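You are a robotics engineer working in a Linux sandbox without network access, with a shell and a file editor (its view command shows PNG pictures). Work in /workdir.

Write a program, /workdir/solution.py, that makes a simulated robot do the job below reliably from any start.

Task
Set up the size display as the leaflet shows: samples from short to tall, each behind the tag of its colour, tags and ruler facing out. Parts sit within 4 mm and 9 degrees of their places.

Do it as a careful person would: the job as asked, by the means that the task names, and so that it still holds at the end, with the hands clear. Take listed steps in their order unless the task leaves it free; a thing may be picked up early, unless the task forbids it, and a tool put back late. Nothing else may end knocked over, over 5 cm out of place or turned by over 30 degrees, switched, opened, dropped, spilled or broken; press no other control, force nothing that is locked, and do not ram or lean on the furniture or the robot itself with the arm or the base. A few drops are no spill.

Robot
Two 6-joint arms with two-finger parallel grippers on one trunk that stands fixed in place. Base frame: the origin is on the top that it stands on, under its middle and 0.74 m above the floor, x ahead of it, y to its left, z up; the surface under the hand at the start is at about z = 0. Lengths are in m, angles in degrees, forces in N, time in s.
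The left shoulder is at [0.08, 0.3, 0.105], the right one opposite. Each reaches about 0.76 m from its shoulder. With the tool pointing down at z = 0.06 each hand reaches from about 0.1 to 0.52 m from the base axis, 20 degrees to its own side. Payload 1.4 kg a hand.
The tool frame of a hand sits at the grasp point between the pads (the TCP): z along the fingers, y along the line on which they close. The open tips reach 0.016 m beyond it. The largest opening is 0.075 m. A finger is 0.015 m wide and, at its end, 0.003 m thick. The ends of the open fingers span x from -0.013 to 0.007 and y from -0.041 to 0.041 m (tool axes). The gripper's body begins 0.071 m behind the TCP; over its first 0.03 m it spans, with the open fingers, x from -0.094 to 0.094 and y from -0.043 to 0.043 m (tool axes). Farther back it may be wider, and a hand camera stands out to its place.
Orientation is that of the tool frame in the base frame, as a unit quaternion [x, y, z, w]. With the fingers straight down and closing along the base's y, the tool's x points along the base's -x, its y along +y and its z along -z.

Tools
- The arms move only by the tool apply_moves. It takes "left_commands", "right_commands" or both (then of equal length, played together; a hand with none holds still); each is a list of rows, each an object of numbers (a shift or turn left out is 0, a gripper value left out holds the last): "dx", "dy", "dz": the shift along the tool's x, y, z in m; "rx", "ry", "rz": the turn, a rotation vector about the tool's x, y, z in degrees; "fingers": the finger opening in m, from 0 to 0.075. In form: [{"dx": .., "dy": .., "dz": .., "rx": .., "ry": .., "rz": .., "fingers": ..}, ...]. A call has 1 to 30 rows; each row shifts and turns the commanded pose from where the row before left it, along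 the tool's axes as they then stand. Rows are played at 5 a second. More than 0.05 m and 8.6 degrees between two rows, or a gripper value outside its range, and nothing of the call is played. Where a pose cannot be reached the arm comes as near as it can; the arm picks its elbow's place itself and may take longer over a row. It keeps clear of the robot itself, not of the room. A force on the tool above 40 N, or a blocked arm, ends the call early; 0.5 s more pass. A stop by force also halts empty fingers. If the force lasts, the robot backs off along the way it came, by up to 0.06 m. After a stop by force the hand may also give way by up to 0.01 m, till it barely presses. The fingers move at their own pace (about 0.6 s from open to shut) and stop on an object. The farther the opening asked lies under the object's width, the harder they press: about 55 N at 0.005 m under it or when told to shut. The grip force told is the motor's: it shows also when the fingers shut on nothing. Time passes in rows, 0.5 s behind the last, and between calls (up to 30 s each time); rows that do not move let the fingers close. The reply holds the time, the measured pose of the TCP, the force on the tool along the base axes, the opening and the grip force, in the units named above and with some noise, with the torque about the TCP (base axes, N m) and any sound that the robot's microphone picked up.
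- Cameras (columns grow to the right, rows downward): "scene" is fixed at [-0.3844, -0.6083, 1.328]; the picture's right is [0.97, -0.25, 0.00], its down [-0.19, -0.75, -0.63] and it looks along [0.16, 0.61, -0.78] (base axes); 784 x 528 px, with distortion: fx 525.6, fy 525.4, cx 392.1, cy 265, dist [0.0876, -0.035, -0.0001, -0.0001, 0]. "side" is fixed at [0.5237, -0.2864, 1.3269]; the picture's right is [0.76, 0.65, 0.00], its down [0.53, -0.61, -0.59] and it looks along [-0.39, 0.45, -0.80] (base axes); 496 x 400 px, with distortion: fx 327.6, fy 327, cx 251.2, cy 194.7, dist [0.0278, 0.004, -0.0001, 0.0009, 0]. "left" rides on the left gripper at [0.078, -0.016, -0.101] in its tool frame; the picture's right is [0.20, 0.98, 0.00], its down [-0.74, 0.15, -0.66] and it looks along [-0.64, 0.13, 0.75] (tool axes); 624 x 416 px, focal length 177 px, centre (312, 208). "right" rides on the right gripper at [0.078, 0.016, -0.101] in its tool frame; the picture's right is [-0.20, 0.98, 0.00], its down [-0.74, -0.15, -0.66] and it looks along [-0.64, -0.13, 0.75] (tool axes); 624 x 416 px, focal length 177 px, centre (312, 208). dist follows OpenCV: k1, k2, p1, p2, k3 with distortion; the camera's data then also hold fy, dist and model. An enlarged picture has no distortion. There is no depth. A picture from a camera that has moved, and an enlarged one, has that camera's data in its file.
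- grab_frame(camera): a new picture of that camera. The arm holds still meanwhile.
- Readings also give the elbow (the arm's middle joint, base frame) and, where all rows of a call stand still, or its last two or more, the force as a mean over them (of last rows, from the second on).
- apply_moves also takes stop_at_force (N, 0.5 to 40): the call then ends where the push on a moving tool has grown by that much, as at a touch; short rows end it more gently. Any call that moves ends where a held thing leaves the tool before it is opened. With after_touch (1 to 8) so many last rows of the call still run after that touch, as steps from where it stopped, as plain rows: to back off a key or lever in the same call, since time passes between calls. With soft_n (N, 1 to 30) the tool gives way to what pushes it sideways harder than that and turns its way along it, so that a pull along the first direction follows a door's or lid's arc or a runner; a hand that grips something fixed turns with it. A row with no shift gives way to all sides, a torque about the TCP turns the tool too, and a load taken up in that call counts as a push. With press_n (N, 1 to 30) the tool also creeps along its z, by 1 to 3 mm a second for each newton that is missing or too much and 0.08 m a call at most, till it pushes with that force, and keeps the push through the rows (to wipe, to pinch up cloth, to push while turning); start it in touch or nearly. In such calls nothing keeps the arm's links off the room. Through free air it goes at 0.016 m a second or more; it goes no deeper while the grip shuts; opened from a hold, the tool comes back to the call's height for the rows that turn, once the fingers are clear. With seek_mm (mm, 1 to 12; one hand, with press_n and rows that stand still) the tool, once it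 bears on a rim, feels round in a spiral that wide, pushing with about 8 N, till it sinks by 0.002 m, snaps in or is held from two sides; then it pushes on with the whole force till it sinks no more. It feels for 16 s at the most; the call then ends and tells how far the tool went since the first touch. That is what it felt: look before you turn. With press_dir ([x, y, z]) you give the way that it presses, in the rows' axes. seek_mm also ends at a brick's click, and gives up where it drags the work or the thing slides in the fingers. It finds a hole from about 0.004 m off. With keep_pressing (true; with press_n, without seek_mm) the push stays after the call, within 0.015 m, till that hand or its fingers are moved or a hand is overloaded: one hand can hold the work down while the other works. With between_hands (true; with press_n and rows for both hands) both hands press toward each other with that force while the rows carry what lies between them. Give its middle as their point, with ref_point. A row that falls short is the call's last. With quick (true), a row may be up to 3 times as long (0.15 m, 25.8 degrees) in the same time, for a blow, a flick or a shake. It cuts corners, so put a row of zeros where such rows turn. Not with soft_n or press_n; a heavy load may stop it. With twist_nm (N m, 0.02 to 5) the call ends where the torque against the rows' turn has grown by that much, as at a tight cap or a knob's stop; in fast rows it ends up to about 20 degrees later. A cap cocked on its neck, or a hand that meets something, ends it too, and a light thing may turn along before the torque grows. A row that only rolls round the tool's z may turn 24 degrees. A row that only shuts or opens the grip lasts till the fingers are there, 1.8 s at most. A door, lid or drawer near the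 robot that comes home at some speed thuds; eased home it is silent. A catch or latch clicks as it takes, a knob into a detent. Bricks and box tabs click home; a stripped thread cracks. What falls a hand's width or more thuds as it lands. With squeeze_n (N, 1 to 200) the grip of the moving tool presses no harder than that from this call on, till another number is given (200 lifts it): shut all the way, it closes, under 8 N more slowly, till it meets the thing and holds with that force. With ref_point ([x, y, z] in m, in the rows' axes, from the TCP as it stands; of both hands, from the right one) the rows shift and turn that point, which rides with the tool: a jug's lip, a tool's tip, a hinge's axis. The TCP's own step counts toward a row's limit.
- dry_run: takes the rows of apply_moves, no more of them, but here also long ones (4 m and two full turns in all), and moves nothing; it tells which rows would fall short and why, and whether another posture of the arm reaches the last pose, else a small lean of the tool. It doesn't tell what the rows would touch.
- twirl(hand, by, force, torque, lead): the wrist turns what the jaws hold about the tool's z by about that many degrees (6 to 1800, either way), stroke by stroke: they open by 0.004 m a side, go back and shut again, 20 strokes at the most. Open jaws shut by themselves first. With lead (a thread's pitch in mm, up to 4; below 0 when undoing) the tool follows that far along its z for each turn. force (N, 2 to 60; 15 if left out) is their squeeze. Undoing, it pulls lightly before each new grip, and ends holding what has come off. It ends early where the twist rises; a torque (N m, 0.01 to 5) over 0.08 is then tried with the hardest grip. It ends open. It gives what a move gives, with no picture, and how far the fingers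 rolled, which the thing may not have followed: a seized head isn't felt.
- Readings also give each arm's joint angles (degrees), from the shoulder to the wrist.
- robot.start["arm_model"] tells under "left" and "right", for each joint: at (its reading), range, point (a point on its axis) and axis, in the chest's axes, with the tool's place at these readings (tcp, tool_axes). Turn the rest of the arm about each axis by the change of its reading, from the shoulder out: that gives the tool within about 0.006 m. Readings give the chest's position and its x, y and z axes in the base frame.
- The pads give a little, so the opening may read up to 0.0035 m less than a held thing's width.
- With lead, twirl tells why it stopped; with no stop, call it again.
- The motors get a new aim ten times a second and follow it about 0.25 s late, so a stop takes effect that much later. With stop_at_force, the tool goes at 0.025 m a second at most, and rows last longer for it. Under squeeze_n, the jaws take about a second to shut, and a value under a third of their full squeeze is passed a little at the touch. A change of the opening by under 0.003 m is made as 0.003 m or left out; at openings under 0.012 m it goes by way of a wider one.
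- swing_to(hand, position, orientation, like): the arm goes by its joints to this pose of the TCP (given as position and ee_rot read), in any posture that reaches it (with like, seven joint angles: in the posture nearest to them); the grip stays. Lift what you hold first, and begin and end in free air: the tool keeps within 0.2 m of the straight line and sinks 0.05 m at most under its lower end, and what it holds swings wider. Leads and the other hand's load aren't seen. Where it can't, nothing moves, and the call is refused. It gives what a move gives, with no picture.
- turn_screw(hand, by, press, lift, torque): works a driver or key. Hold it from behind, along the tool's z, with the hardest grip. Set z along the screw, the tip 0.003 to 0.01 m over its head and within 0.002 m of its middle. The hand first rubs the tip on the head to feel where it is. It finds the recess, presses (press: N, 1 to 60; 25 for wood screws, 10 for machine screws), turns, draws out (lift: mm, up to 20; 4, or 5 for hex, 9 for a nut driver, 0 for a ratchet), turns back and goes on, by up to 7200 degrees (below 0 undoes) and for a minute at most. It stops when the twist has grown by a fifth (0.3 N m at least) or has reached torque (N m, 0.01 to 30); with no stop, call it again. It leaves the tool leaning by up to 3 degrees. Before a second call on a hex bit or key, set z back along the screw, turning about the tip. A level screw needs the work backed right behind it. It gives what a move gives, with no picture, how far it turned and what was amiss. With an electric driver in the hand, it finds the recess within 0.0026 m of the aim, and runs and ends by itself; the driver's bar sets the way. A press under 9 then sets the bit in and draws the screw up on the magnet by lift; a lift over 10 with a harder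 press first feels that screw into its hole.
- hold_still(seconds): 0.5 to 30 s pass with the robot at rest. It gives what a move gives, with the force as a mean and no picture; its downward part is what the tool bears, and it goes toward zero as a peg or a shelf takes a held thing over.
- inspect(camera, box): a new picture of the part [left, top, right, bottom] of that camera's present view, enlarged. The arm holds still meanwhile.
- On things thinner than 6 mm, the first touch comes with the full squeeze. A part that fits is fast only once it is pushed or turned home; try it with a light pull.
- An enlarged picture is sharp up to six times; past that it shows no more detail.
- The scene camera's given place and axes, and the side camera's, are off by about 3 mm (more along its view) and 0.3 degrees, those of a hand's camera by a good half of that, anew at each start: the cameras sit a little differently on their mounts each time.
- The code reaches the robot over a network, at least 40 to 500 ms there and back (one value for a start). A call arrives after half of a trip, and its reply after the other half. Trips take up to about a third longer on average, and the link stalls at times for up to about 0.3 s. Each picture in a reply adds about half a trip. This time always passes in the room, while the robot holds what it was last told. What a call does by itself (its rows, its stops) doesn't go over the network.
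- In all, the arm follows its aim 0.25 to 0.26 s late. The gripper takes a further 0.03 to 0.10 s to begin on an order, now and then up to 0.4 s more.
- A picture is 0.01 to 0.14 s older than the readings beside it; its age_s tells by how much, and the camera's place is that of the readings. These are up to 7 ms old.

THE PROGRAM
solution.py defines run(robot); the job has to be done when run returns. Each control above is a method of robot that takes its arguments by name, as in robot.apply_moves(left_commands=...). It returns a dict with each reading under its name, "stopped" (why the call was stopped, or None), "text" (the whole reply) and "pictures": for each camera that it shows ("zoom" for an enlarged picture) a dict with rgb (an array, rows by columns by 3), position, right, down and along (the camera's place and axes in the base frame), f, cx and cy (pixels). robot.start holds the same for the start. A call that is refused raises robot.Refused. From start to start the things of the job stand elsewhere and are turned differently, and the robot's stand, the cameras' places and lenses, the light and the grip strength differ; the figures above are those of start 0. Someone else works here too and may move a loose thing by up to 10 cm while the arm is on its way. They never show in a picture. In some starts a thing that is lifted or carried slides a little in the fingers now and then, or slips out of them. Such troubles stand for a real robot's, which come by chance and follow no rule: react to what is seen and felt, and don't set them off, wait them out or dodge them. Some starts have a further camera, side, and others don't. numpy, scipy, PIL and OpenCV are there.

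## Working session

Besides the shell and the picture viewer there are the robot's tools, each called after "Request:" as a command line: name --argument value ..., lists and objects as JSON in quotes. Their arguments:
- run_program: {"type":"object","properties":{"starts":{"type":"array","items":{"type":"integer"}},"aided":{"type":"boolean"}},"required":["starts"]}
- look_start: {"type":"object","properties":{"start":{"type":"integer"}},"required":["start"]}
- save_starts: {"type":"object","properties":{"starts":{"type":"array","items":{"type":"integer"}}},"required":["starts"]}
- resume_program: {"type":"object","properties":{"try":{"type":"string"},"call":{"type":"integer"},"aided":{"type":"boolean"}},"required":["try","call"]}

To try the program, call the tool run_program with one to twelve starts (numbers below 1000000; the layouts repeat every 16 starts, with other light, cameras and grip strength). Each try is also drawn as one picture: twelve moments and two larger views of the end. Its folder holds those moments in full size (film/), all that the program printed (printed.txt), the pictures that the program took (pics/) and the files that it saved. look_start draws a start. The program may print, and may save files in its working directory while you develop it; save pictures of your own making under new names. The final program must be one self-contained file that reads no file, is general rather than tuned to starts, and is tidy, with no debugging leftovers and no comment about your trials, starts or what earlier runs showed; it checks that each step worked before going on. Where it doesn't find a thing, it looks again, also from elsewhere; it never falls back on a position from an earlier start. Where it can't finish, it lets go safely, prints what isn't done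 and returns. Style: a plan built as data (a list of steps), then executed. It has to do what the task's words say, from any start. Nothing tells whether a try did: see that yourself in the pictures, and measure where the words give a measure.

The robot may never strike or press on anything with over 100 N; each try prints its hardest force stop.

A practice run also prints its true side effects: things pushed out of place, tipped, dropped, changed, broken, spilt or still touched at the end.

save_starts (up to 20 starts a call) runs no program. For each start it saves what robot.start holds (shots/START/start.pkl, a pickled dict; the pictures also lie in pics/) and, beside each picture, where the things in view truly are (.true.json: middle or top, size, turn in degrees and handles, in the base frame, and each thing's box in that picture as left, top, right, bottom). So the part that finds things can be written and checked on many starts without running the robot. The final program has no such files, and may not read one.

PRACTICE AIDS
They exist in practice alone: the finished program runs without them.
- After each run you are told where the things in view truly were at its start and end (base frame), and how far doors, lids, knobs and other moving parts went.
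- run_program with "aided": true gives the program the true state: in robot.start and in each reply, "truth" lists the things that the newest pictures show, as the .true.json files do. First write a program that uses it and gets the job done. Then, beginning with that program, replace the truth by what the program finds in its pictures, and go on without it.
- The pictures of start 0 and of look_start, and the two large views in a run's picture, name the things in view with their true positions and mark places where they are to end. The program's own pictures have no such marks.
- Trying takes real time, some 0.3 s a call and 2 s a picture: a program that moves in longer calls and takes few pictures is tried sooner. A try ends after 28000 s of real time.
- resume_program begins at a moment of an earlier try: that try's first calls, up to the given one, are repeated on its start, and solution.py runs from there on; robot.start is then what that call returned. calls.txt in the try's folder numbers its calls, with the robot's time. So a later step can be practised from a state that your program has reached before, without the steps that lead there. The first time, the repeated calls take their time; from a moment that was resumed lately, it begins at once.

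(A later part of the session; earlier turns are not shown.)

```bash
cd /workdir; cat src/45_search.py src/50_calibration.py src/55_scene.py
```

```text
# ---------------------------------------------------------------- finding things

CELL = 5 * MM
GRID = np.stack(np.meshgrid(np.arange(-0.05, 0.78, CELL), np.arange(-1.2, 1.2, CELL), [0.0], indexing="ij"), -1)[:, :, 0]


def tally(views, points, colour):
    """How many views show the colour at each point, and how many have the point in sight."""
    shown = np.array([view.shows(points) for view in views])
    return [np.count_nonzero(shown & wanted, axis=0) for wanted in (colour, SEEN)]


def votes(views, points, colour):
    agree, asked = tally(views, points, colour)
    return agree / (asked + 1)


def matches(maps, template, yaws):
    """How well a template (a function of x and y, with a layer for each map) matches at each cell and yaw."""
    span = np.arange(-60, 61) * CELL
    offsets = np.stack(np.meshgrid(span, span, indexing="ij"), -1)
    return np.stack([sum(cv2.filter2D(image.astype(np.float32), -1, layer, borderType=cv2.BORDER_CONSTANT) for image, layer
                         in zip(maps, template(*np.moveaxis(offsets @ turn(Z, yaw)[:2, :2], -1, 0)))) for yaw in yaws], -1)


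def best_match(scores, yaws):
    i, j, k = np.unravel_index(scores.argmax(), scores.shape)
    return standing(*GRID[i, j, :2], yaws[k])


def best_oblong(image, shape):
    """Where the top of a block covers most of a map over GRID, with least of it around."""
    def template(x, y):
        beyond = np.maximum(np.abs(x) - shape.solids[0].half[X], np.abs(y) - shape.solids[0].half[Y])
        inner, ring = beyond < 0, (beyond >= 0) & (beyond < 0.025)
        return [inner / inner.sum() - 0.6 * ring / ring.sum()]

    yaws = np.arange(0, 180, 3) * DEG
    return best_match(matches([image], template, yaws), yaws)


def best_views(views, shape, pose, things, count=6):
    """The views that show most of a thing at this pose."""
    points = apply(pose, (shape.corners[::3] + shape.corners.mean(0)) / 2)
    worth = []
    for view in views:
        seen = view.shows(points) > 0
        if seen.any():
            seen &= ~view.hidden(points, things)
        ray = points[0] - view.camera[:3, 3]
        slant = min(norm(unit(ray)[:2]), 0.55) ** 2     # from straight above, things glare and their sides fade
        worth.append(seen.mean() ** 2 * np.sqrt(view.f) / norm(ray) * slant)
    return [views[k] for k in np.argsort(worth)[::-1][:count] if worth[k] > 0]


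def sliding(pose, along, yaw, up=0.3 * MM, tilt=0.1 * DEG):
    """The covariance of the twist of a thing that may have slid and turned on a level top."""
    return spread_in(shift(*-pose[:3, 3]) @ pose, [along, along, up, tilt, tilt, yaw])


def settle(shape, views, pose, things, reach=10 * MM, yaw=10 * DEG):
    """Fit a thing that rests near this pose to the views that show it best."""
    views = best_views(views, shape, pose, things)
    if not views:
        return Fit(pose, 0, 0, np.zeros((6, 6)))
    loose = (1.5 * MM, 2 * DEG) if lying(pose) else ()
    return fit(shape, views, pose, sliding(pose, reach, yaw, *loose), things, reach, slack=2 * MM)


def search(shape, views, rest, things, allowed, tries=5):
    """Fits of a thing that rests in this way on one of the allowed cells, the best first."""
    body = apply(rest, np.vstack([solid.corners for solid in shape.solids if solid.colour == shape.colour]))
    rest = shift(*-body.mean(0)[:2]) @ rest
    low, high = body[:, Z].min(), body[:, Z].max()
    scores = []
    for colour in (DARK, BLACK) if shape.colour == BLACK else (shape.colour,):
        image = np.zeros(allowed.shape)
        image[allowed] = np.mean([votes(views, GRID[allowed] + UP * (low + t * (high - low)), colour) for t in (0.3, 0.55, 0.8)], 0)
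        about = ndimage.uniform_filter(image, 17) / (ndimage.uniform_filter(allowed * 1.0, 17) + 1e-6)
        scores.append(ndimage.gaussian_filter(image, 1) - about * (1.5 if colour & DARK else 0.5))
    image = np.max(scores, axis=0)
    peaks = (image == ndimage.maximum_filter(image, 7)) & (image > 0.06) & allowed
    for thing in things:
        peaks[peaks] = thing.distance(GRID[peaks] + UP * (low + high) / 2) > 2 * MM
    yaws = np.arange(0, 360, 30) if lying(rest) else np.arange(0, 360 // shape.turns, 30) if shape.turns else [0]
    fits = []
    for x, y, _ in GRID[peaks][np.argsort(-image[peaks])[:tries]]:
        fits.append(max((settle(shape, views, standing(x, y, yaw * DEG) @ rest, things, yaw=15 * DEG if len(yaws) > 1 else 1e-4)
                         for yaw in yaws), key=merit))
    return sorted(fits, key=merit, reverse=True)


def rests(shape):
    """The ways in which a part may have come to rest: standing, or lying on its side."""
    radius = (shape.solids[0].corners[:, Y].max() + shape.corners[:, Y].max()) / 2
    return [np.eye(4), turn(X, np.pi / 2) @ shift(y=radius)]


def merit(seen):
    return seen.support * seen.count / (seen.count + 15)


def find_leaflets(views, things):
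    """A leaflet is a leaning sheet of print with none beside, above or below it."""
    heights = np.array([-0.03, 0.03, 0.09, 0.15, 0.21, 0.26, 0.33])      # along the sheet
    levels = apply(LEAFLET_LEAN, UP * heights[:, None])

    def template(x, y):
        for height, (_, back, _) in zip(heights, levels):
            line = np.abs(y - back) < CELL
            sheet, beside = line & (np.abs(x) < 0.2), line & (np.abs(x) > 0.22) & (np.abs(x) < 0.27)
            yield (sheet / sheet.sum() - 0.7 * beside / beside.sum()) / 5 if 0 < height < 0.297 else -0.3 * sheet / sheet.sum()

    yaws, found = np.arange(-102, -77, 3) * DEG, []
    scores = matches([votes(views, GRID + UP * z, PRINT) for z in levels[:, Z]], template, yaws)
    while scores.max() > 0.35:
        pose = best_match(scores, yaws)
        scores[norm(GRID - pose[:3, 3]) < 0.35] = 0
        rough = [settle(LEAFLET, views, pose @ LEAFLET_LEAN @ shift(x), things, 50 * MM, 4 * DEG) for x in (0, -0.07, 0.07, -0.14, 0.14)]
        seen = max((settle(LEAFLET, views, seen.pose, things, 25 * MM, 4 * DEG) for seen in rough), key=merit)
        print("  leaflet", seen.pose[:2, 3] / MM, round(heading(seen.pose) / DEG), round(seen.support, 2), seen.count)  # dbg
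        if seen.support > 0.42:
            found.append(Thing("leaflet", LEAFLET, seen.pose, berth=8 * MM))
    return found
# ---------------------------------------------------------------- calibration

def align_wrist(arm, views, board, move_board):
    """A first estimate of the wrist's errors: turn it till the board's top covers the green of the views."""
    x, y = np.meshgrid(np.linspace(-0.2, 0.2, 26), np.linspace(-0.096, 0.096, 13))
    points = np.stack([x, y, np.full_like(x, BOARD.height)], -1).reshape(-1, 3)
    depth = (np.abs(points) - BOARD.solids[0].half)[:, :2].max(1)
    q, pull = np.array([view.q for view in views]), np.array([view.pull for view in views])

    def unpack(x):
        error = arm.error.copy()
        error[OFFSET] = x[:6]
        return error, board @ standing(*x[6:] * move_board)

    def misfit(x, greens, blur):
        error, pose = unpack(x)
        cameras = arm.true_links(q, pull, error)[-1] @ arm.mount()
        rows = [x[:6] / ERROR_SIZE[OFFSET], x[6:] / 0.05]
        for view, camera, (green, clear) in zip(views, cameras, greens):
            uv = view.project(apply(pose, points), camera)
            known, seen = (ndimage.map_coordinates(image, uv.T[::-1] - 0.5, order=1) for image in (clear, green))
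            rows.append(3 * (seen - known * ramp(-depth, -1.2 * blur, 1.2 * blur)))
        return np.concatenate(rows)

    x = np.r_[arm.error[OFFSET], 0, 0, 0]
    for blur in (0.025, 0.01):
        greens = [[cv2.GaussianBlur(image.astype(np.float32), (0, 0), blur * view.f / 0.45)
                   for image in (view.looks & GREEN > 0, view.looks > 0)] for view in views]
        x = least_squares(misfit, x, args=(greens, blur), x_scale=0.01, max_nfev=15).x
    arm.error, board = unpack(x)
    for view in views:
        view.locate()
    return board


def calibrate(views, board, reach, shape=BOARD, things=(), roam=False):
    """Refine the board's pose and the arms' errors till all views of the board agree. Gives the pose.

    With `roam`, the board is sought in a wide space in those views that fit badly.
    """
    spread = reach / 2 * np.array([1, 1, 1, 4, 4, 4])
    noise = np.diag(np.r_[[0.4 * MM] * 3, [0.08 * DEG] * 3] ** 2)
    starts = board @ shift(*np.mgrid[-36:37:18, -18:19:18, -15:16:15].reshape(3, -1) * MM)
    sights = {}
    for view in views:
        seen = fit(shape, [view], board, spread, things, reach)
        if roam and seen.support < 0.8 and seen.sought > 50:
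            seen = max((fit(shape, [view], start, spread, things, reach) for start in starts), key=lambda seen: seen.count)
        if seen.count >= 40 and seen.support > 0.6:
            trust = inv(inv(seen.knowledge + np.eye(6)) + noise)
            sights.setdefault(view.arm, []).append((view.q, view.pull, inv(view.camera) @ seen.pose,
                                                    np.linalg.cholesky((trust + trust.T) / 2).T))
    if not sights:
        raise Failed("the display board is not in sight")
    sights = {arm: [np.array(column) for column in zip(*rows)] for arm, rows in sights.items()}

    def misfit(x):
        pose, rows = board @ standing(*x[:3]), []
        for (arm, (q, pull, seen, weight)), error in zip(sights.items(), x[3:].reshape(len(sights), -1)):
            cameras = arm.true_links(q, pull, error)[-1] @ arm.mount(error)
            off = np.einsum("nij,nj->ni", weight, untwist(inv(cameras @ seen) @ pose))
            rows += [(off / (1 + norm(off)[:, None] ** 2 / 12) ** 0.3).ravel(), error / ERROR_SIZE]
        return np.concatenate(rows)

    x = least_squares(misfit, np.concatenate([np.zeros(3)] + [arm.error for arm in sights]),
                      x_scale=np.concatenate([[0.01] * 3] + [ERROR_SIZE] * len(sights)), max_nfev=12).x
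    for arm, error in zip(sights, x[3:].reshape(len(sights), -1)):
        arm.error = error
    for view in views:
        view.locate()
    return board @ standing(*x[:3])


def find_board(views):
    """Find the board in views of an arm whose errors are not known yet, and learn these from it."""
    wide = [view for view in views if view.f < 200]
    board = best_oblong(votes(wide, GRID + UP * BOARD.height, GREEN), BOARD)
    for order, arm in enumerate(dict.fromkeys(view.arm for view in views)):
        board = align_wrist(arm, [view for view in wide if view.arm is arm], board, move_board=order == 0)
    for view in views:
        view.locate()
    board = calibrate(views, board, 12 * MM, Shape(BOARD.solids))
    ways = [board, board @ turn(Z, np.pi)]
    rims = [sum(fit(BOARD, [view], way, [1.5 * MM] * 3 + [0.4 * DEG] * 3, reach=3 * MM).count for view in views) for way in ways]
    return calibrate(views, calibrate(views, ways[np.argmax(rims)], 10 * MM, roam=True), 5 * MM)
# ---------------------------------------------------------------- the scene

FOOTPRINTS = [Thing("arm's foot", Shape([Block(74, 204, 0, 12, DARK)]), shift(0.06, 0.3 * side)) for side in SIDES.values()]
FOOTPRINTS.append(Thing("mast's foot", Shape([Rod(62, 0, 70, DARK)]), np.eye(4)))
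CLUTTER_CELL = 2 * CELL
BENCH = Thing("bench", None, np.eye(4))
SURE = 0.5      # the merit of a fit that needs no second look


@dataclass
class Seat:
    """Where a part's foot is to rest, in the frame of a holder, and how deep that lies."""
    holder: Thing
    local: np.ndarray
    depth: float

    @property
    def pose(self):
        return self.holder.pose @ self.local

    def has(self, part):
        off = inv(self.pose) @ part.pose
        askew = np.abs(np.angle(np.exp(1j * heading(off) * part.shape.turns))) / max(part.shape.turns, 1)
        return norm(off[:2, 3]) < 3.5 * MM and abs(off[Z, 3]) < 3 * MM and max(lean(off), askew) < 7 * DEG


class Scene:
    """Where the things of the job are, and how far each point is from everything else on the bench."""

    def __init__(self, arms, views, board):
        self.arms = arms
        self.board = Thing("display board", BOARD, board)
        self.things = [self.board]
        self.doubts = []      # parts that were only glimpsed
        self.wide = [view for view in views if view.f < 200]
        self.things += find_leaflets(self.wide, self.things)
        self.find_rack(views)
        self.find_tray(views)
        for name, shape in [*SAMPLES.items(), ("plinth", PLINTH)]:
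            self.find_parts(name, shape, views, [np.eye(4)])
        self.map_clutter()

    def others(self, *things):
        return [thing for thing in self.things if thing not in things]

    def like(self, shape):
        return [thing for thing in self.things if thing.shape is shape]

    def holder_of(self, part):
        """What a part stands in, if anything."""
        foot = part.pose[:3, 3] + UP * 3 * MM
        holders = [thing for thing in self.others(part) if part.shape.holds and thing.distance(foot) < 0]
        return max(holders, key=lambda thing: thing.pose[Z, 3], default=None)

    def depth_of(self, part):
        holder = self.holder_of(part)
        return holder.pose[Z, 3] + holder.shape.height - part.pose[Z, 3] if holder else 0.0

    def with_contents(self, holder):
        inside = [thing for thing in self.others(holder) if self.holder_of(thing) is holder]
        return [holder] + [thing for inner in inside for thing in self.with_contents(inner)]

    def move(self, holder, pose):
        """Give a thing a new pose, along with whatever stands in it."""
        change = pose @ inv(holder.pose)
        for thing in self.with_contents(holder):
            thing.pose = change @ thing.pose

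    def find_rack(self, views):
        """The rack, with the ruler and the tags in it."""
        def likeness(shape, pose):
            x, y, z = np.meshgrid(np.linspace(-13, 13, 5), [-3, 0, 3], np.linspace(0.55, 0.98, 6) * shape.height / MM)
            return votes(views, apply(pose, np.stack([x, y, z], -1).reshape(-1, 3) * MM), shape.colour).mean()

        lit = BROWN | RED | PURPLE | YELLOW | ORANGE | TEAL | BLUE
        top = GRID + UP * RACK.height
        image = np.minimum(votes(views, top, lit), 3 * ndimage.uniform_filter(votes(views, top, BROWN), 7))
        pose = best_oblong(image, RACK)
        pose = max(pose, pose @ turn(Z, np.pi), key=lambda end: likeness(RULER, end @ RACK_SEATS[0]))
        things = [Thing("tag rack", RACK, pose), Thing("ruler", RULER, pose @ RACK_SEATS[0])]
        for _ in range(3):
            scores = np.array([[likeness(shape, pose @ seat) for seat in RACK_SEATS[1:]] for shape in TAGS.values()])
            things[2:] = [Thing(f"{name}'s tag", shape, things[0].pose @ RACK_SEATS[1 + k])
                          for (name, shape), k in zip(TAGS.items(), linear_sum_assignment(-scores)[1])]
            seen = settle(Group(things), views, pose, self.things, yaw=2 * DEG)
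            print("  rack", scores.max(1).round(2), round(seen.support, 2), seen.count, untwist(inv(pose) @ seen.pose) / U)  # dbg
            pose = seen.pose
        if seen.support > 0.3:
            self.things += things
            self.move(things[0], pose)

    def free(self, *ignore):
        """The cells of GRID on which no known thing stands."""
        return np.min([thing.distance(GRID + UP * 0.005) for thing in self.others(*ignore) + FOOTPRINTS], axis=0) > 5 * MM

    def find_tray(self, views):
        near = self.free() & (norm(GRID - self.board.pose[:3, 3]) < 0.38)
        tray = settle(TRAY, views, best_oblong(votes(views, GRID + UP * TRAY.height, BROWN) * near, TRAY), self.things, yaw=2 * DEG)
        print("  tray", round(tray.support, 2))  # dbg
        if tray.support > 0.4:
            self.things.append(Thing("tray", TRAY, tray.pose))

    def missing(self, shape):
        return (len(PLACES) if shape is PLINTH else 1) - len(self.like(shape))

    def find_parts(self, name, shape, views, ways):
        """Search the bench and the tray for the missing parts of this shape, resting in one of these ways."""
        near = np.min([norm(GRID - arm.foot[:3, 3]) for arm in self.arms], axis=0) < 0.7
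        fits = [seen for rest in ways for seen in search(shape, views, rest, self.things, self.free() & near, 2 * self.missing(shape) + 3)]
        for tray in self.like(TRAY) if shape is not PLINTH else ():
            fits += search(shape, views, shift(z=5 * MM), self.others(tray), tray.distance(GRID + UP * 0.01) < 0, 1)
        fits.sort(key=merit, reverse=True)
        print("  ", name, [round(merit(f), 2) for f in fits])  # dbg
        for seen in fits:
            sure = self.missing(shape) and merit(seen) > SURE
            (self.things if sure else self.doubts).append(Thing(name, shape, seen.pose))

    def map_clutter(self):
        """Whatever else stands about: space counts as taken up to where rays to the bare bench pass."""
        ground = GRID[::2, ::2]
        known = np.min([thing.distance(ground + UP * 0.005) for thing in self.things + FOOTPRINTS], axis=0) < 14 * MM
        backdrop = np.full(known.shape, WOOD)
        for leaflet in self.like(LEAFLET):
            local = apply(inv(leaflet.pose @ inv(LEAFLET_LEAN)), ground)
            known |= (np.abs(local[..., X]) < 0.225) & (local[..., Y] > -0.02) & (local[..., Y] < 0.2)
            backdrop[(np.abs(local[..., X]) < 0.225) & (np.abs(local[..., Y]) < 0.08)] |= PRINT
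        self.taken = np.zeros(ground.shape[:2] + (50,), bool)
        column = ~known & (ground[..., X] > -0.03)
        for level in range(27):
            agree, asked = tally(self.wide, ground[column] + UP * level * CLUTTER_CELL, backdrop[column])
            column[column] = agree < np.clip(0.2 * asked, 0.9, 1.9)
            self.taken[..., level] = column
        self.keep_clutter(True)

    def keep_clutter(self, cells):
        self.taken &= ndimage.binary_opening(self.taken[..., 0] & cells, np.ones((2, 2)))[..., None]
        self.clutter = (ndimage.distance_transform_edt(~self.taken) - 0.5).astype(np.float32) * CLUTTER_CELL

    def clutter_distance(self, points):
        cells = np.moveaxis((points - GRID[0, 0]) / CLUTTER_CELL, -1, 0)
        return ndimage.map_coordinates(self.clutter, cells, order=1, mode="nearest")

    def open_spots(self, count=4):
        """Seats on the bare bench, with much room round them and within easy reach."""
        ground = GRID[::2, ::2].reshape(-1, 3)
        room = np.min([thing.distance(ground + UP * 0.01) for thing in self.things] + [self.clutter_distance(ground)], axis=0)
        reach = np.min([np.abs(norm((ground - arm.foot[:3, 3])[:, :2]) - 0.3) for arm in self.arms], axis=0)
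        worth = np.minimum(room, 0.07) - 0.2 * reach - 0.05 * norm(ground - self.board.pose[:3, 3]) - (ground[:, X] < 0.12)
        seats = []
        for _ in range(count):
            best = ground[worth.argmax()]
            seats.append(Seat(BENCH, shift(*best), 0.0))
            worth[norm(ground - best) < 0.1] = -np.inf
        return seats

    def watch(self, view, carried=()):
        """Notice if the bare bench or board shows where a thing should stand."""
        for thing in self.things:
            if thing.shape.turns != 1 and norm(thing.pose[:3, 3] - view.camera[:3, 3]) < 0.45:
                points = apply(thing.pose, thing.shape.skin[thing.shape.skin[:, Z] > self.depth_of(thing)])
                shown = view.shows(points) * ~view.hidden(points, self.others(thing) + list(carried))
                if np.mean(shown & (WOOD | GREEN) > 0) > 0.65 and np.mean(shown & thing.shape.colour > 0) < 0.04:
                    raise Lost(thing)

    def find_again(self, thing, views, radius):
        """Search these views for a thing within the radius of where it was; tells whether it is there."""
        group = self.with_contents(thing)
        others = self.others(*group)
        near = norm(GRID - thing.pose[:3, 3] * [1, 1, 0]) < radius
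        if thing.shape.holds:
            fits = [seen for rest in rests(thing.shape) for seen in search(thing.shape, views, rest, others, near & self.free(*group), 3)]
            fits.append(settle(thing.shape, views, thing.pose, others))
        else:
            colours = reduce(int.__or__, [member.shape.colour for member in group])
            near = norm(GRID - thing.pose[:3, 3] * [1, 1, 0]) < radius + thing.shape.radius
            pose = best_oblong(votes(views, GRID + UP * thing.shape.height, colours) * (near & self.free(*group)), thing.shape)
            fits = [settle(Group(group), views, way, others, yaw=2 * DEG) for way in (pose, pose @ turn(Z, np.pi), thing.pose)]
        seen = max(fits, key=merit)
        print("  again", thing.name, [round(merit(f), 2) for f in fits], untwist(inv(thing.pose) @ seen.pose) / U)  # dbg
        if merit(seen) < SURE:
            return False
        self.move(thing, seen.pose)
        if thing not in self.things:
            self.things.append(thing)
        self.keep_clutter(thing.distance(GRID[::2, ::2] + UP * 0.005) > 14 * MM)
        return True
```

```bash
cd /workdir; cat src/60_planner.py
```

```text
# ---------------------------------------------------------------- keeping clear

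# Balls (x, y, z, radius) that cover the upper arm, the forearm and the wrist, each in its own frame.
ARM_BALLS = [np.array(balls) * MM for balls in (
    [(x, 0, z, 29) for z in range(60, 280, 30) for x in (-8, 16)],
    [(0, 0, 0, 40), (25, 0, 35, 36)] + [(x, 0, 60, 34) for x in range(55, 250, 32)],
    [(0, 0, 0, 38), (0, 0, -74, 34), (38, 0, -74, 35), (25, 0, -35, 32)])]
# For a finger: z, some x, the radius, and how far the middle lies behind the pad (mm).
FINGER_BALLS = [(13, (1, 6), 3, 1.5), (3, (-9, -2, 5), 3.5, 2), (-9, (-19, -6, 5), 4.5, 3), (-22, (-30, -12, 3), 7, 6),
                (-37, (-46, -28, -12, 2), 10, 9), (-58, (-86, -65, -44, -23, -2), 14, 13)]
BODY_BALLS = ([(x, y, -84, 16) for x in (-80, -61, -42, -23, -4) for y in (-28, 0, 28)]
              + [(-44, 0, z, 36) for z in (-115, -150, -185)])
CAMERA_BALLS = [(15, -3, -115, 14), (40, -8, -115, 15), (60, -13, -113, 15), (80, -18, -112, 22)]     # left hand
FIXTURES = [Thing("mast", Shape([Rod(30, 0, 900, 0), Rod(55, 0, 100, 0)]))] + [
    Thing("arm's foot", Shape([Block(90, 230, 0, 30, 0)]), shift(0.06, 0.3 * side)) for side in SIDES.values()]
FIXTURES[0].pose = np.eye(4)
LEAST_GAP, TRAVEL_GAP = 2 * MM, 22 * MM
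JOINT_REACH = np.array([0.35, 0.35, 0.3, 0.22, 0.17, 0.1])      # how far a turn of each joint moves the hand
RANDOM = np.random.default_rng(0)


def joint_distance(a, b):
    return norm((a - b) * JOINT_REACH)


def nearest_ways(ways, targets):
    """For each target, the way whose last stop is nearest to it, and that stop."""
    stops = np.array([way[-1] for way in ways])
    nearest = joint_distance(targets[:, None], stops).argmin(1)
    return [ways[k] for k in nearest], stops[nearest]


def hand_balls(side, opening):
    fingers = [(x, s * (opening / 2 / MM + behind), z, radius)
               for z, xs, radius, behind in FINGER_BALLS for x in xs for s in (-1, 1)]
    return np.vstack([fingers, BODY_BALLS, np.multiply(CAMERA_BALLS, [1, side, 1, 1])]) * MM


class Room:
    """The space in which an arm moves while the other is parked, with its fingers at some opening and perhaps a load.

    The arm stays above the floor, and keeps the margin from all things on top of the usual gaps.
    """

    def __init__(self, scene, arm, opening, load=None, ignore=(), floor=0.0, margin=0.0):
        self.scene, self.arm, self.floor, self.margin = scene, arm, floor, margin
        self.hand = hand_balls(arm.side, opening)
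        if load is not None:
            self.hand = np.vstack([self.hand, np.pad(load, ((0, 0), (0, 1)))])
        self.things = scene.others(*ignore)
        for other in (other for other in scene.arms if other is not arm):
            upper, fore, _, tool = other.true_links(other.parked)
            self.things += [Thing("arm", UPPER_ARM, upper, 15 * MM), Thing("arm", FOREARM, fore @ shift(0.12), 15 * MM),
                            Thing("arm", Shape([Block(220, 100, -250, 20, 0)]), tool, 15 * MM),
                            Thing("arm", Shape([Rod(70, -105, 45, 0)]), other.foot, 15 * MM)]

    def gaps(self, q):
        """For each joint position, the gaps to the bench, the clutter, the robot itself and each thing."""
        groups = ARM_BALLS + [self.hand]
        centres = np.concatenate([apply(frame, balls[:, :3]) for frame, balls in zip(self.arm.true_links(q), groups)], 1)
        radii = np.concatenate([balls[:, 3] for balls in groups])
        gaps = [(centres[..., Z] - radii).min(1) - self.floor, (self.scene.clutter_distance(centres) - radii).min(1) - self.margin,
                self.body_gap(q)]
        for thing in self.things:
            corners = apply(thing.pose, thing.shape.corners)
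            middle = corners.mean(0)
            near = norm(centres - middle) < norm(corners - middle).max() + 0.08 + self.margin
            gap = np.ones(near.shape)
            if near.any():
                gap[near] = thing.distance(centres[near])
            gaps.append((gap - radii).min(1) - thing.berth - self.margin)
        return np.stack(gaps, -1)

    def body_gap(self, q):
        """The gap to the robot itself. Round a barred position, all that come as near to the body are ruled out."""
        gap = drawn = np.minimum(self.drawn_gap(q), self.drawn_gap(q + self.arm.error[OFFSET]))
        for barred in self.arm.barred:
            away, limit = joint_distance(q, barred), min(self.drawn_gap(barred[None])[0], 12 * MM)
            gap = np.min([gap, away - 8 * MM, np.maximum(drawn - limit, away - 50 * MM)], axis=0)
        return gap

    def drawn_gap(self, q):
        """The shapes of the robot are drawn with room to spare, so the hand may enter them a little."""
        upper, _, _, tool = links(q)
        frames = [(UPPER_ARM, upper @ shift(0.004)), (SHOULDER, turn(Z, q[:, 0]) @ shift(0.016))]
        frames += [(thing.shape, inv(self.arm.foot) @ thing.pose) for thing in FIXTURES]
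        return 5 * MM + np.min([(shape.distance(apply(inv(frame) @ tool, self.hand[:, :3])) - self.hand[:, 3]).min(1)
                                for shape, frame in frames], axis=0)

    def risk(self, q):
        """A cost that grows as gaps narrow and joints near their ends; infinite where the arm can't be."""
        flat = q.reshape(-1, 6)
        cost = np.full(len(flat), np.inf)
        reached = np.isfinite(flat).all(-1)
        if reached.any():
            gaps = self.gaps(flat[reached])
            ends = np.exp(-np.minimum(flat - LOWEST, HIGHEST - flat)[reached] / (3 * DEG)).sum(-1)
            cost[reached] = np.where(gaps.min(-1) > LEAST_GAP, np.exp(-np.maximum(gaps, 0) / (6 * MM)).sum(-1) + ends, np.inf)
        return cost.reshape(q.shape[:-1])

    def route(self, goal):
        """Joint positions that lead to the goal. Trees of random steps grow from both ends till they meet."""
        ends = np.array([self.arm.read, goal])
        tips, tight = self.arm.tool(ends)[:, :3, 3], self.gaps(ends).min(-1) - 1.5 * MM

        def progress(a, b):
            """How much of each step from a to b is clear; only near the ends may the gaps be narrow."""
            counts = (joint_distance(a, b) / (9 * MM)).astype(int) + 2
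            step, t = np.repeat(np.arange(len(a)), counts), np.concatenate([np.arange(1, n + 1) / n for n in counts])
            q = a[step] + t[:, None] * (b - a)[step]
            away = norm(self.arm.tool(q)[:, None, :3, 3] - tips)
            blocked = self.gaps(q).min(-1) < np.minimum(TRAVEL_GAP, (tight + 0.15 * away).min(-1))
            share = np.ones(len(a))
            np.minimum.at(share, step[blocked], (t - 1 / counts[step])[blocked])
            return share

        def shortened(way):
            first, second = np.triu_indices(len(way), 1)
            cost = np.zeros((len(way),) * 2)
            cost[first, second] = (joint_distance(way[first], way[second]) + 0.02) * (
                (progress(way[first], way[second]) == 1) | (second == first + 1))
            before, kept = dijkstra(cost, indices=0, return_predecessors=True)[1], [len(way) - 1]
            while kept[0]:
                kept.insert(0, before[kept[0]])
            return way[kept]

        if progress(ends[:1], ends[1:])[0] == 1:
            return ends[1:]
        trees = [[ends[:1]], [ends[1:]]]      # each entry is the way from the tree's end to one of its tips
        for attempt in range(40):
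            own, other = trees[attempt % 2], trees[1 - attempt % 2]
            targets = ends[0] + np.clip(RANDOM.uniform(-0.3, 1.3, (30, 1)), 0, 1) * (goal - ends[0])
            targets += RANDOM.normal(size=(30, 6)) * min(0.03 + 0.008 * attempt, 0.2) / JOINT_REACH
            targets = np.clip(targets, LOWEST + 2 * DEG, HIGHEST - 2 * DEG)
            ways, starts = nearest_ways(own, targets)
            share = progress(starts, targets)
            grown = [np.vstack([way, start + t * (0.8 if t < 1 else 1) * (target - start)])
                     for way, start, target, t in zip(ways, starts, targets, share) if t > 0]
            if not grown:
                continue
            own += grown
            reached = np.array([way[-1] for way in grown])
            ways, starts = nearest_ways(other, reached)
            joined = [np.vstack([a, b[::-1]]) for a, b, t in zip(grown, ways, progress(reached, starts)) if t == 1]
            if joined:
                way = shortened(min(joined, key=lambda way: joint_distance(way[:-1], way[1:]).sum())[::1 - attempt % 2 * 2])
                return shortened(np.insert(way, range(1, len(way)), (way[:-1] + way[1:]) / 2, axis=0))[1:]
        raise Failed(f"the {self.arm.hand} arm has no clear way")

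    def go(self, goal):
        if np.isnan(goal).any():
            raise Failed(f"the {self.arm.hand} arm cannot reach")
        self.arm.anchor()
        for _ in range(4):
            with suppress(Barred):
                return self.arm.travel(self.route(goal))
        raise Failed(f"the {self.arm.hand} arm has no way past the robot's body")

    def vantage(self, points, near, far, used=()):
        """A roomy joint position, unlike the used ones, from which the camera has a slanting view of the points."""
        middle, count = points.mean(0), 3000
        spots = middle + RANDOM.uniform([-far, -far, max(self.floor, 0.05) + self.margin], [far, far, 0.24], (count, 3))
        q = self.arm.solve(standing(*spots.T[:2], RANDOM.uniform(-np.pi, np.pi, count), spots[:, Z])
                           @ turn(Y, RANDOM.uniform(-55, 35, count) * DEG) @ TOOL_DOWN)
        q = q[np.isfinite(q).all(-1) & (spots[:, X] > 0.1)]
        cameras = self.arm.tool(q) @ self.arm.mount()
        rays = middle - cameras[:, :3, 3]
        slant, ahead = np.arccos(-unit(rays)[:, Z]), np.sum(unit(rays) * cameras[:, :3, Z], -1)
        q = q[(norm(rays) > near) & (norm(rays) < far) & (slant > 25 * DEG) & (slant < 58 * DEG) & (ahead > 0.75)][:120]
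        best = (0.0, None)
        for position in q[self.gaps(q).min(-1) > 30 * MM] if len(q) else ():
            view = View(self.arm, q=position)
            seen = view.inside(view.project(points), 10) & ~view.hidden(points, self.things)
            fresh = min([joint_distance(position, other) for other in used] + [0.3])
            best = max(best, (seen.mean() ** 2 * fresh, position), key=lambda pair: pair[0])
        return best[1]


def line(tool, way, count=5):
    """Tool frames from this one on along a straight way."""
    return shift(*np.linspace(np.zeros(3), way, count).T) @ tool


# ---------------------------------------------------------------- choosing a grip

PAD = shift(z=6 * MM)       # the middle of the pads' touch, in the tool's frame
TIP = np.array([(0, 0, 16), (8, 0, 16), (-13, 0, 3)]) * MM
SPARE = 16 * MM             # how much wider than a part the fingers open
HOVER = 16 * MM             # how high over its holder a part comes and goes
INSET = 4.5 * MM            # how far from a seat's wall a leaning part comes down, and how deep it dips


@dataclass
class Grip:
    arm: Arm
    tool: np.ndarray        # the tool's frame in the part's
    width: float
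    cost: float = 0.0

    def is_shut_on_part(self):
        return abs(self.arm.width - self.width + 1 * MM) < min(4 * MM, self.width / 2)


def variants(shape):
    """The turns about its axis that leave a part looking the same."""
    count = shape.turns or 24
    return turn(Z, np.arange(count) * 2 * np.pi / count)


@cache
def grips_of(shape):
    """Tool frames for holding a part, the part's width between the pads for each, and how awkward it is."""
    yaws = np.arange(0, 360, 90) if shape.turns == 1 else [0]
    rows = []
    for height, yaw, tilt in itertools.product(shape.holds, yaws, range(-80, 81, 8)):
        crosswise = abs(tilt) > 45 and shape.turns != 1     # nearer the tips, so that a lying part can be taken
        tool = turn(Z, yaw * DEG) @ turn(Y, -tilt * DEG) @ TOOL_DOWN @ inv(PAD) @ shift(z=-5 * MM * crosswise)
        tool[Z, 3] += height * MM - apply(tool, TIP)[:, Z].min()
        width = 2 * (0.1 - shape.distance(apply(tool @ PAD, [0, 0.1, 0])))
        by_edges = shape.turns == 1 and yaw % 180 == 90
        balls = hand_balls(1, width + SPARE)
        if (shape.distance(apply(tool, balls[:, :3])) - balls[:, 3]).min() > 5 * MM:
            rows.append((tool, round(width, 4), (tilt / 70) ** 2 + by_edges))
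    return [np.array(column) for column in zip(*rows)]


def way_out(scene, arm, part, pose, tool, width):
    """The risk of the best straight way for the open hand to leave a part at this pose, and that way."""
    room, best = Room(scene, arm, width + SPARE, ignore=[part]), (np.inf, None)
    part = Thing(part.name, part.shape, pose)
    room.things.append(part)
    shut = hand_balls(arm.side, 0.0)
    across = unit(tool[:3, X] * [1, 1, 0])
    for way in (-tool[:3, Z], UP, unit(UP + across), unit(UP - across), across, -across):
        for length in (0.03, 0.045, 0.06, 0.08):
            if (part.distance(apply(tool, shut[:, :3]) + way * length) - shut[:, 3]).min() > 12 * MM:
                risks = room.risk(arm.solve(line(tool, way * length)))
                best = min(best, (risks.mean() + 2 * risks[-1] + 3 * length, way * length), key=lambda pair: pair[0])
                break
    return best


def view_cost(tools, arm, pose):
    """The hand's camera should see a place neither from the side nor from straight above."""
    slant = np.arccos(unit((tools @ arm.mount())[..., :3, 3] - pose[:3, 3])[..., Z])
    return (np.maximum(slant - 55 * DEG, 0) / (20 * DEG)) ** 2 + (np.maximum(20 * DEG - slant, 0) / (30 * DEG)) ** 2


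def station_costs(scene, arm, part, pose, depth, tools, widths):
    """What it costs to hold a part at this pose and to lift it from there, for each grip and variant."""
    frames = pose @ variants(part.shape) @ tools[:, None]
    q = arm.solve(np.stack([frames, shift(z=depth + HOVER) @ frames]))
    q[:, ~np.isfinite(q).all((0, -1))] = np.nan
    costs = np.zeros(frames.shape[:2])
    for width in np.unique(widths):
        alike = widths == width
        costs[alike] = Room(scene, arm, width + SPARE, ignore=[part]).risk(q[:, alike]).sum(0)
    return costs + view_cost(frames, arm, pose)


@dataclass
class Entry:
    """A leaning way into a seat: the toe, the lowest point of the part's foot, dips in first and is drawn to the wall."""
    seat: Seat
    toe: np.ndarray
    inset: np.ndarray       # how far from the wall the toe comes down
    slant: np.ndarray       # the lean, as a rotation vector

    def pose(self, height, inset=1.0):
        """The leaning part's pose, with the toe at this height over the seat's rim."""
        toe = self.toe + inset * self.inset + UP * (self.seat.depth + height)
        return self.seat.pose @ twist(np.r_[toe, self.slant]) @ shift(*-self.toe)


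def entries_of(shape, seat):
    """The ways to lean a part into a seat, each with a cost that grows as the lean gets smaller."""
    foot = shape.solids[0]
    if not shape.turns:
        return [(Entry(seat, out * foot.radius, -out * INSET, np.cross(UP, out) * slope * DEG), cost)
                for slope, cost in ((18, 0), (13, 0.4), (8, 1)) for out in Rod.spokes(np.arange(8) * np.pi / 4)]
    if shape.turns == 4:
        return [(Entry(seat, out * foot.half, -out * INSET, np.cross(UP, out) * slope * DEG), cost)
                for slope, cost in ((9, 0), (6, 0.4), (4, 1)) for out in np.array(list(itertools.product((-1, 1), (-1, 1), [0])))]
    return [(Entry(seat, out * foot.half, -out * INSET, np.cross(UP, out) * slope * DEG), cost)
            for slope, cost in ((13, 0), (10, 0.4), (7, 1.2)) for out in np.array([(-1, 0, 0), (1, 0, 0)])]


def choose_entry(scene, part, grip, seat, turns, margin=0.0):
    """The cost of the best entry with the part in one of these turns about its axis, and that entry."""
    entries, costs = zip(*(pair for turned in turns
                           for pair in entries_of(part.shape, Seat(seat.holder, seat.local @ turned, seat.depth))))
    tools = np.array([[entry.pose(HOVER), entry.pose(-INSET, 0), entry.seat.pose] for entry in entries]) @ grip.tool
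    q = grip.arm.solve(tools)
    q[~np.isfinite(q).all((1, 2))] = np.nan
    skin = part.shape.skin[part.shape.skin[:, Z] > seat.depth + 8 * MM]
    room = Room(scene, grip.arm, grip.width, apply(inv(grip.tool), skin), [part], margin=margin)
    costs = costs + room.risk(q).mean(1) + view_cost(tools[:, 0], grip.arm, seat.pose)
    return costs.min(), entries[costs.argmin()]


def choose_grip(scene, part, start, seat):
    """The best grip for carrying a part from a station (a pose and a depth) to a seat, or None."""
    tools, widths, awkward = grips_of(part.shape)
    options = []
    for arm in scene.arms:
        first, last = (station_costs(scene, arm, part, *station, tools, widths) for station in (start, (seat.pose, seat.depth)))
        costs = first + (last.min(1) + awkward)[:, None]
        for k, variant in zip(*np.unravel_index(np.argsort(costs, None)[:40], costs.shape)):
            options.append((costs[k, variant], arm, k, variant, last[k].argmin()))
    grips = []
    for cost, arm, k, *turned in sorted(options, key=lambda option: option[0]):
        if np.isinf(cost) or len(grips) == 6:
            break
        first, last = variants(part.shape)[turned]
        grip = Grip(arm, first @ tools[k], widths[k], cost)
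        grip.cost += way_out(scene, arm, part, start[0], start[0] @ grip.tool, grip.width)[0]
        grip.cost += way_out(scene, arm, part, seat.pose, seat.pose @ last @ tools[k], grip.width)[0]
        if np.isfinite(grip.cost):
            grip.cost += choose_entry(scene, part, grip, seat, [last @ inv(first)])[0]
        if np.isfinite(grip.cost):
            grips.append(grip)
    return min(grips, key=lambda grip: grip.cost, default=None)
```

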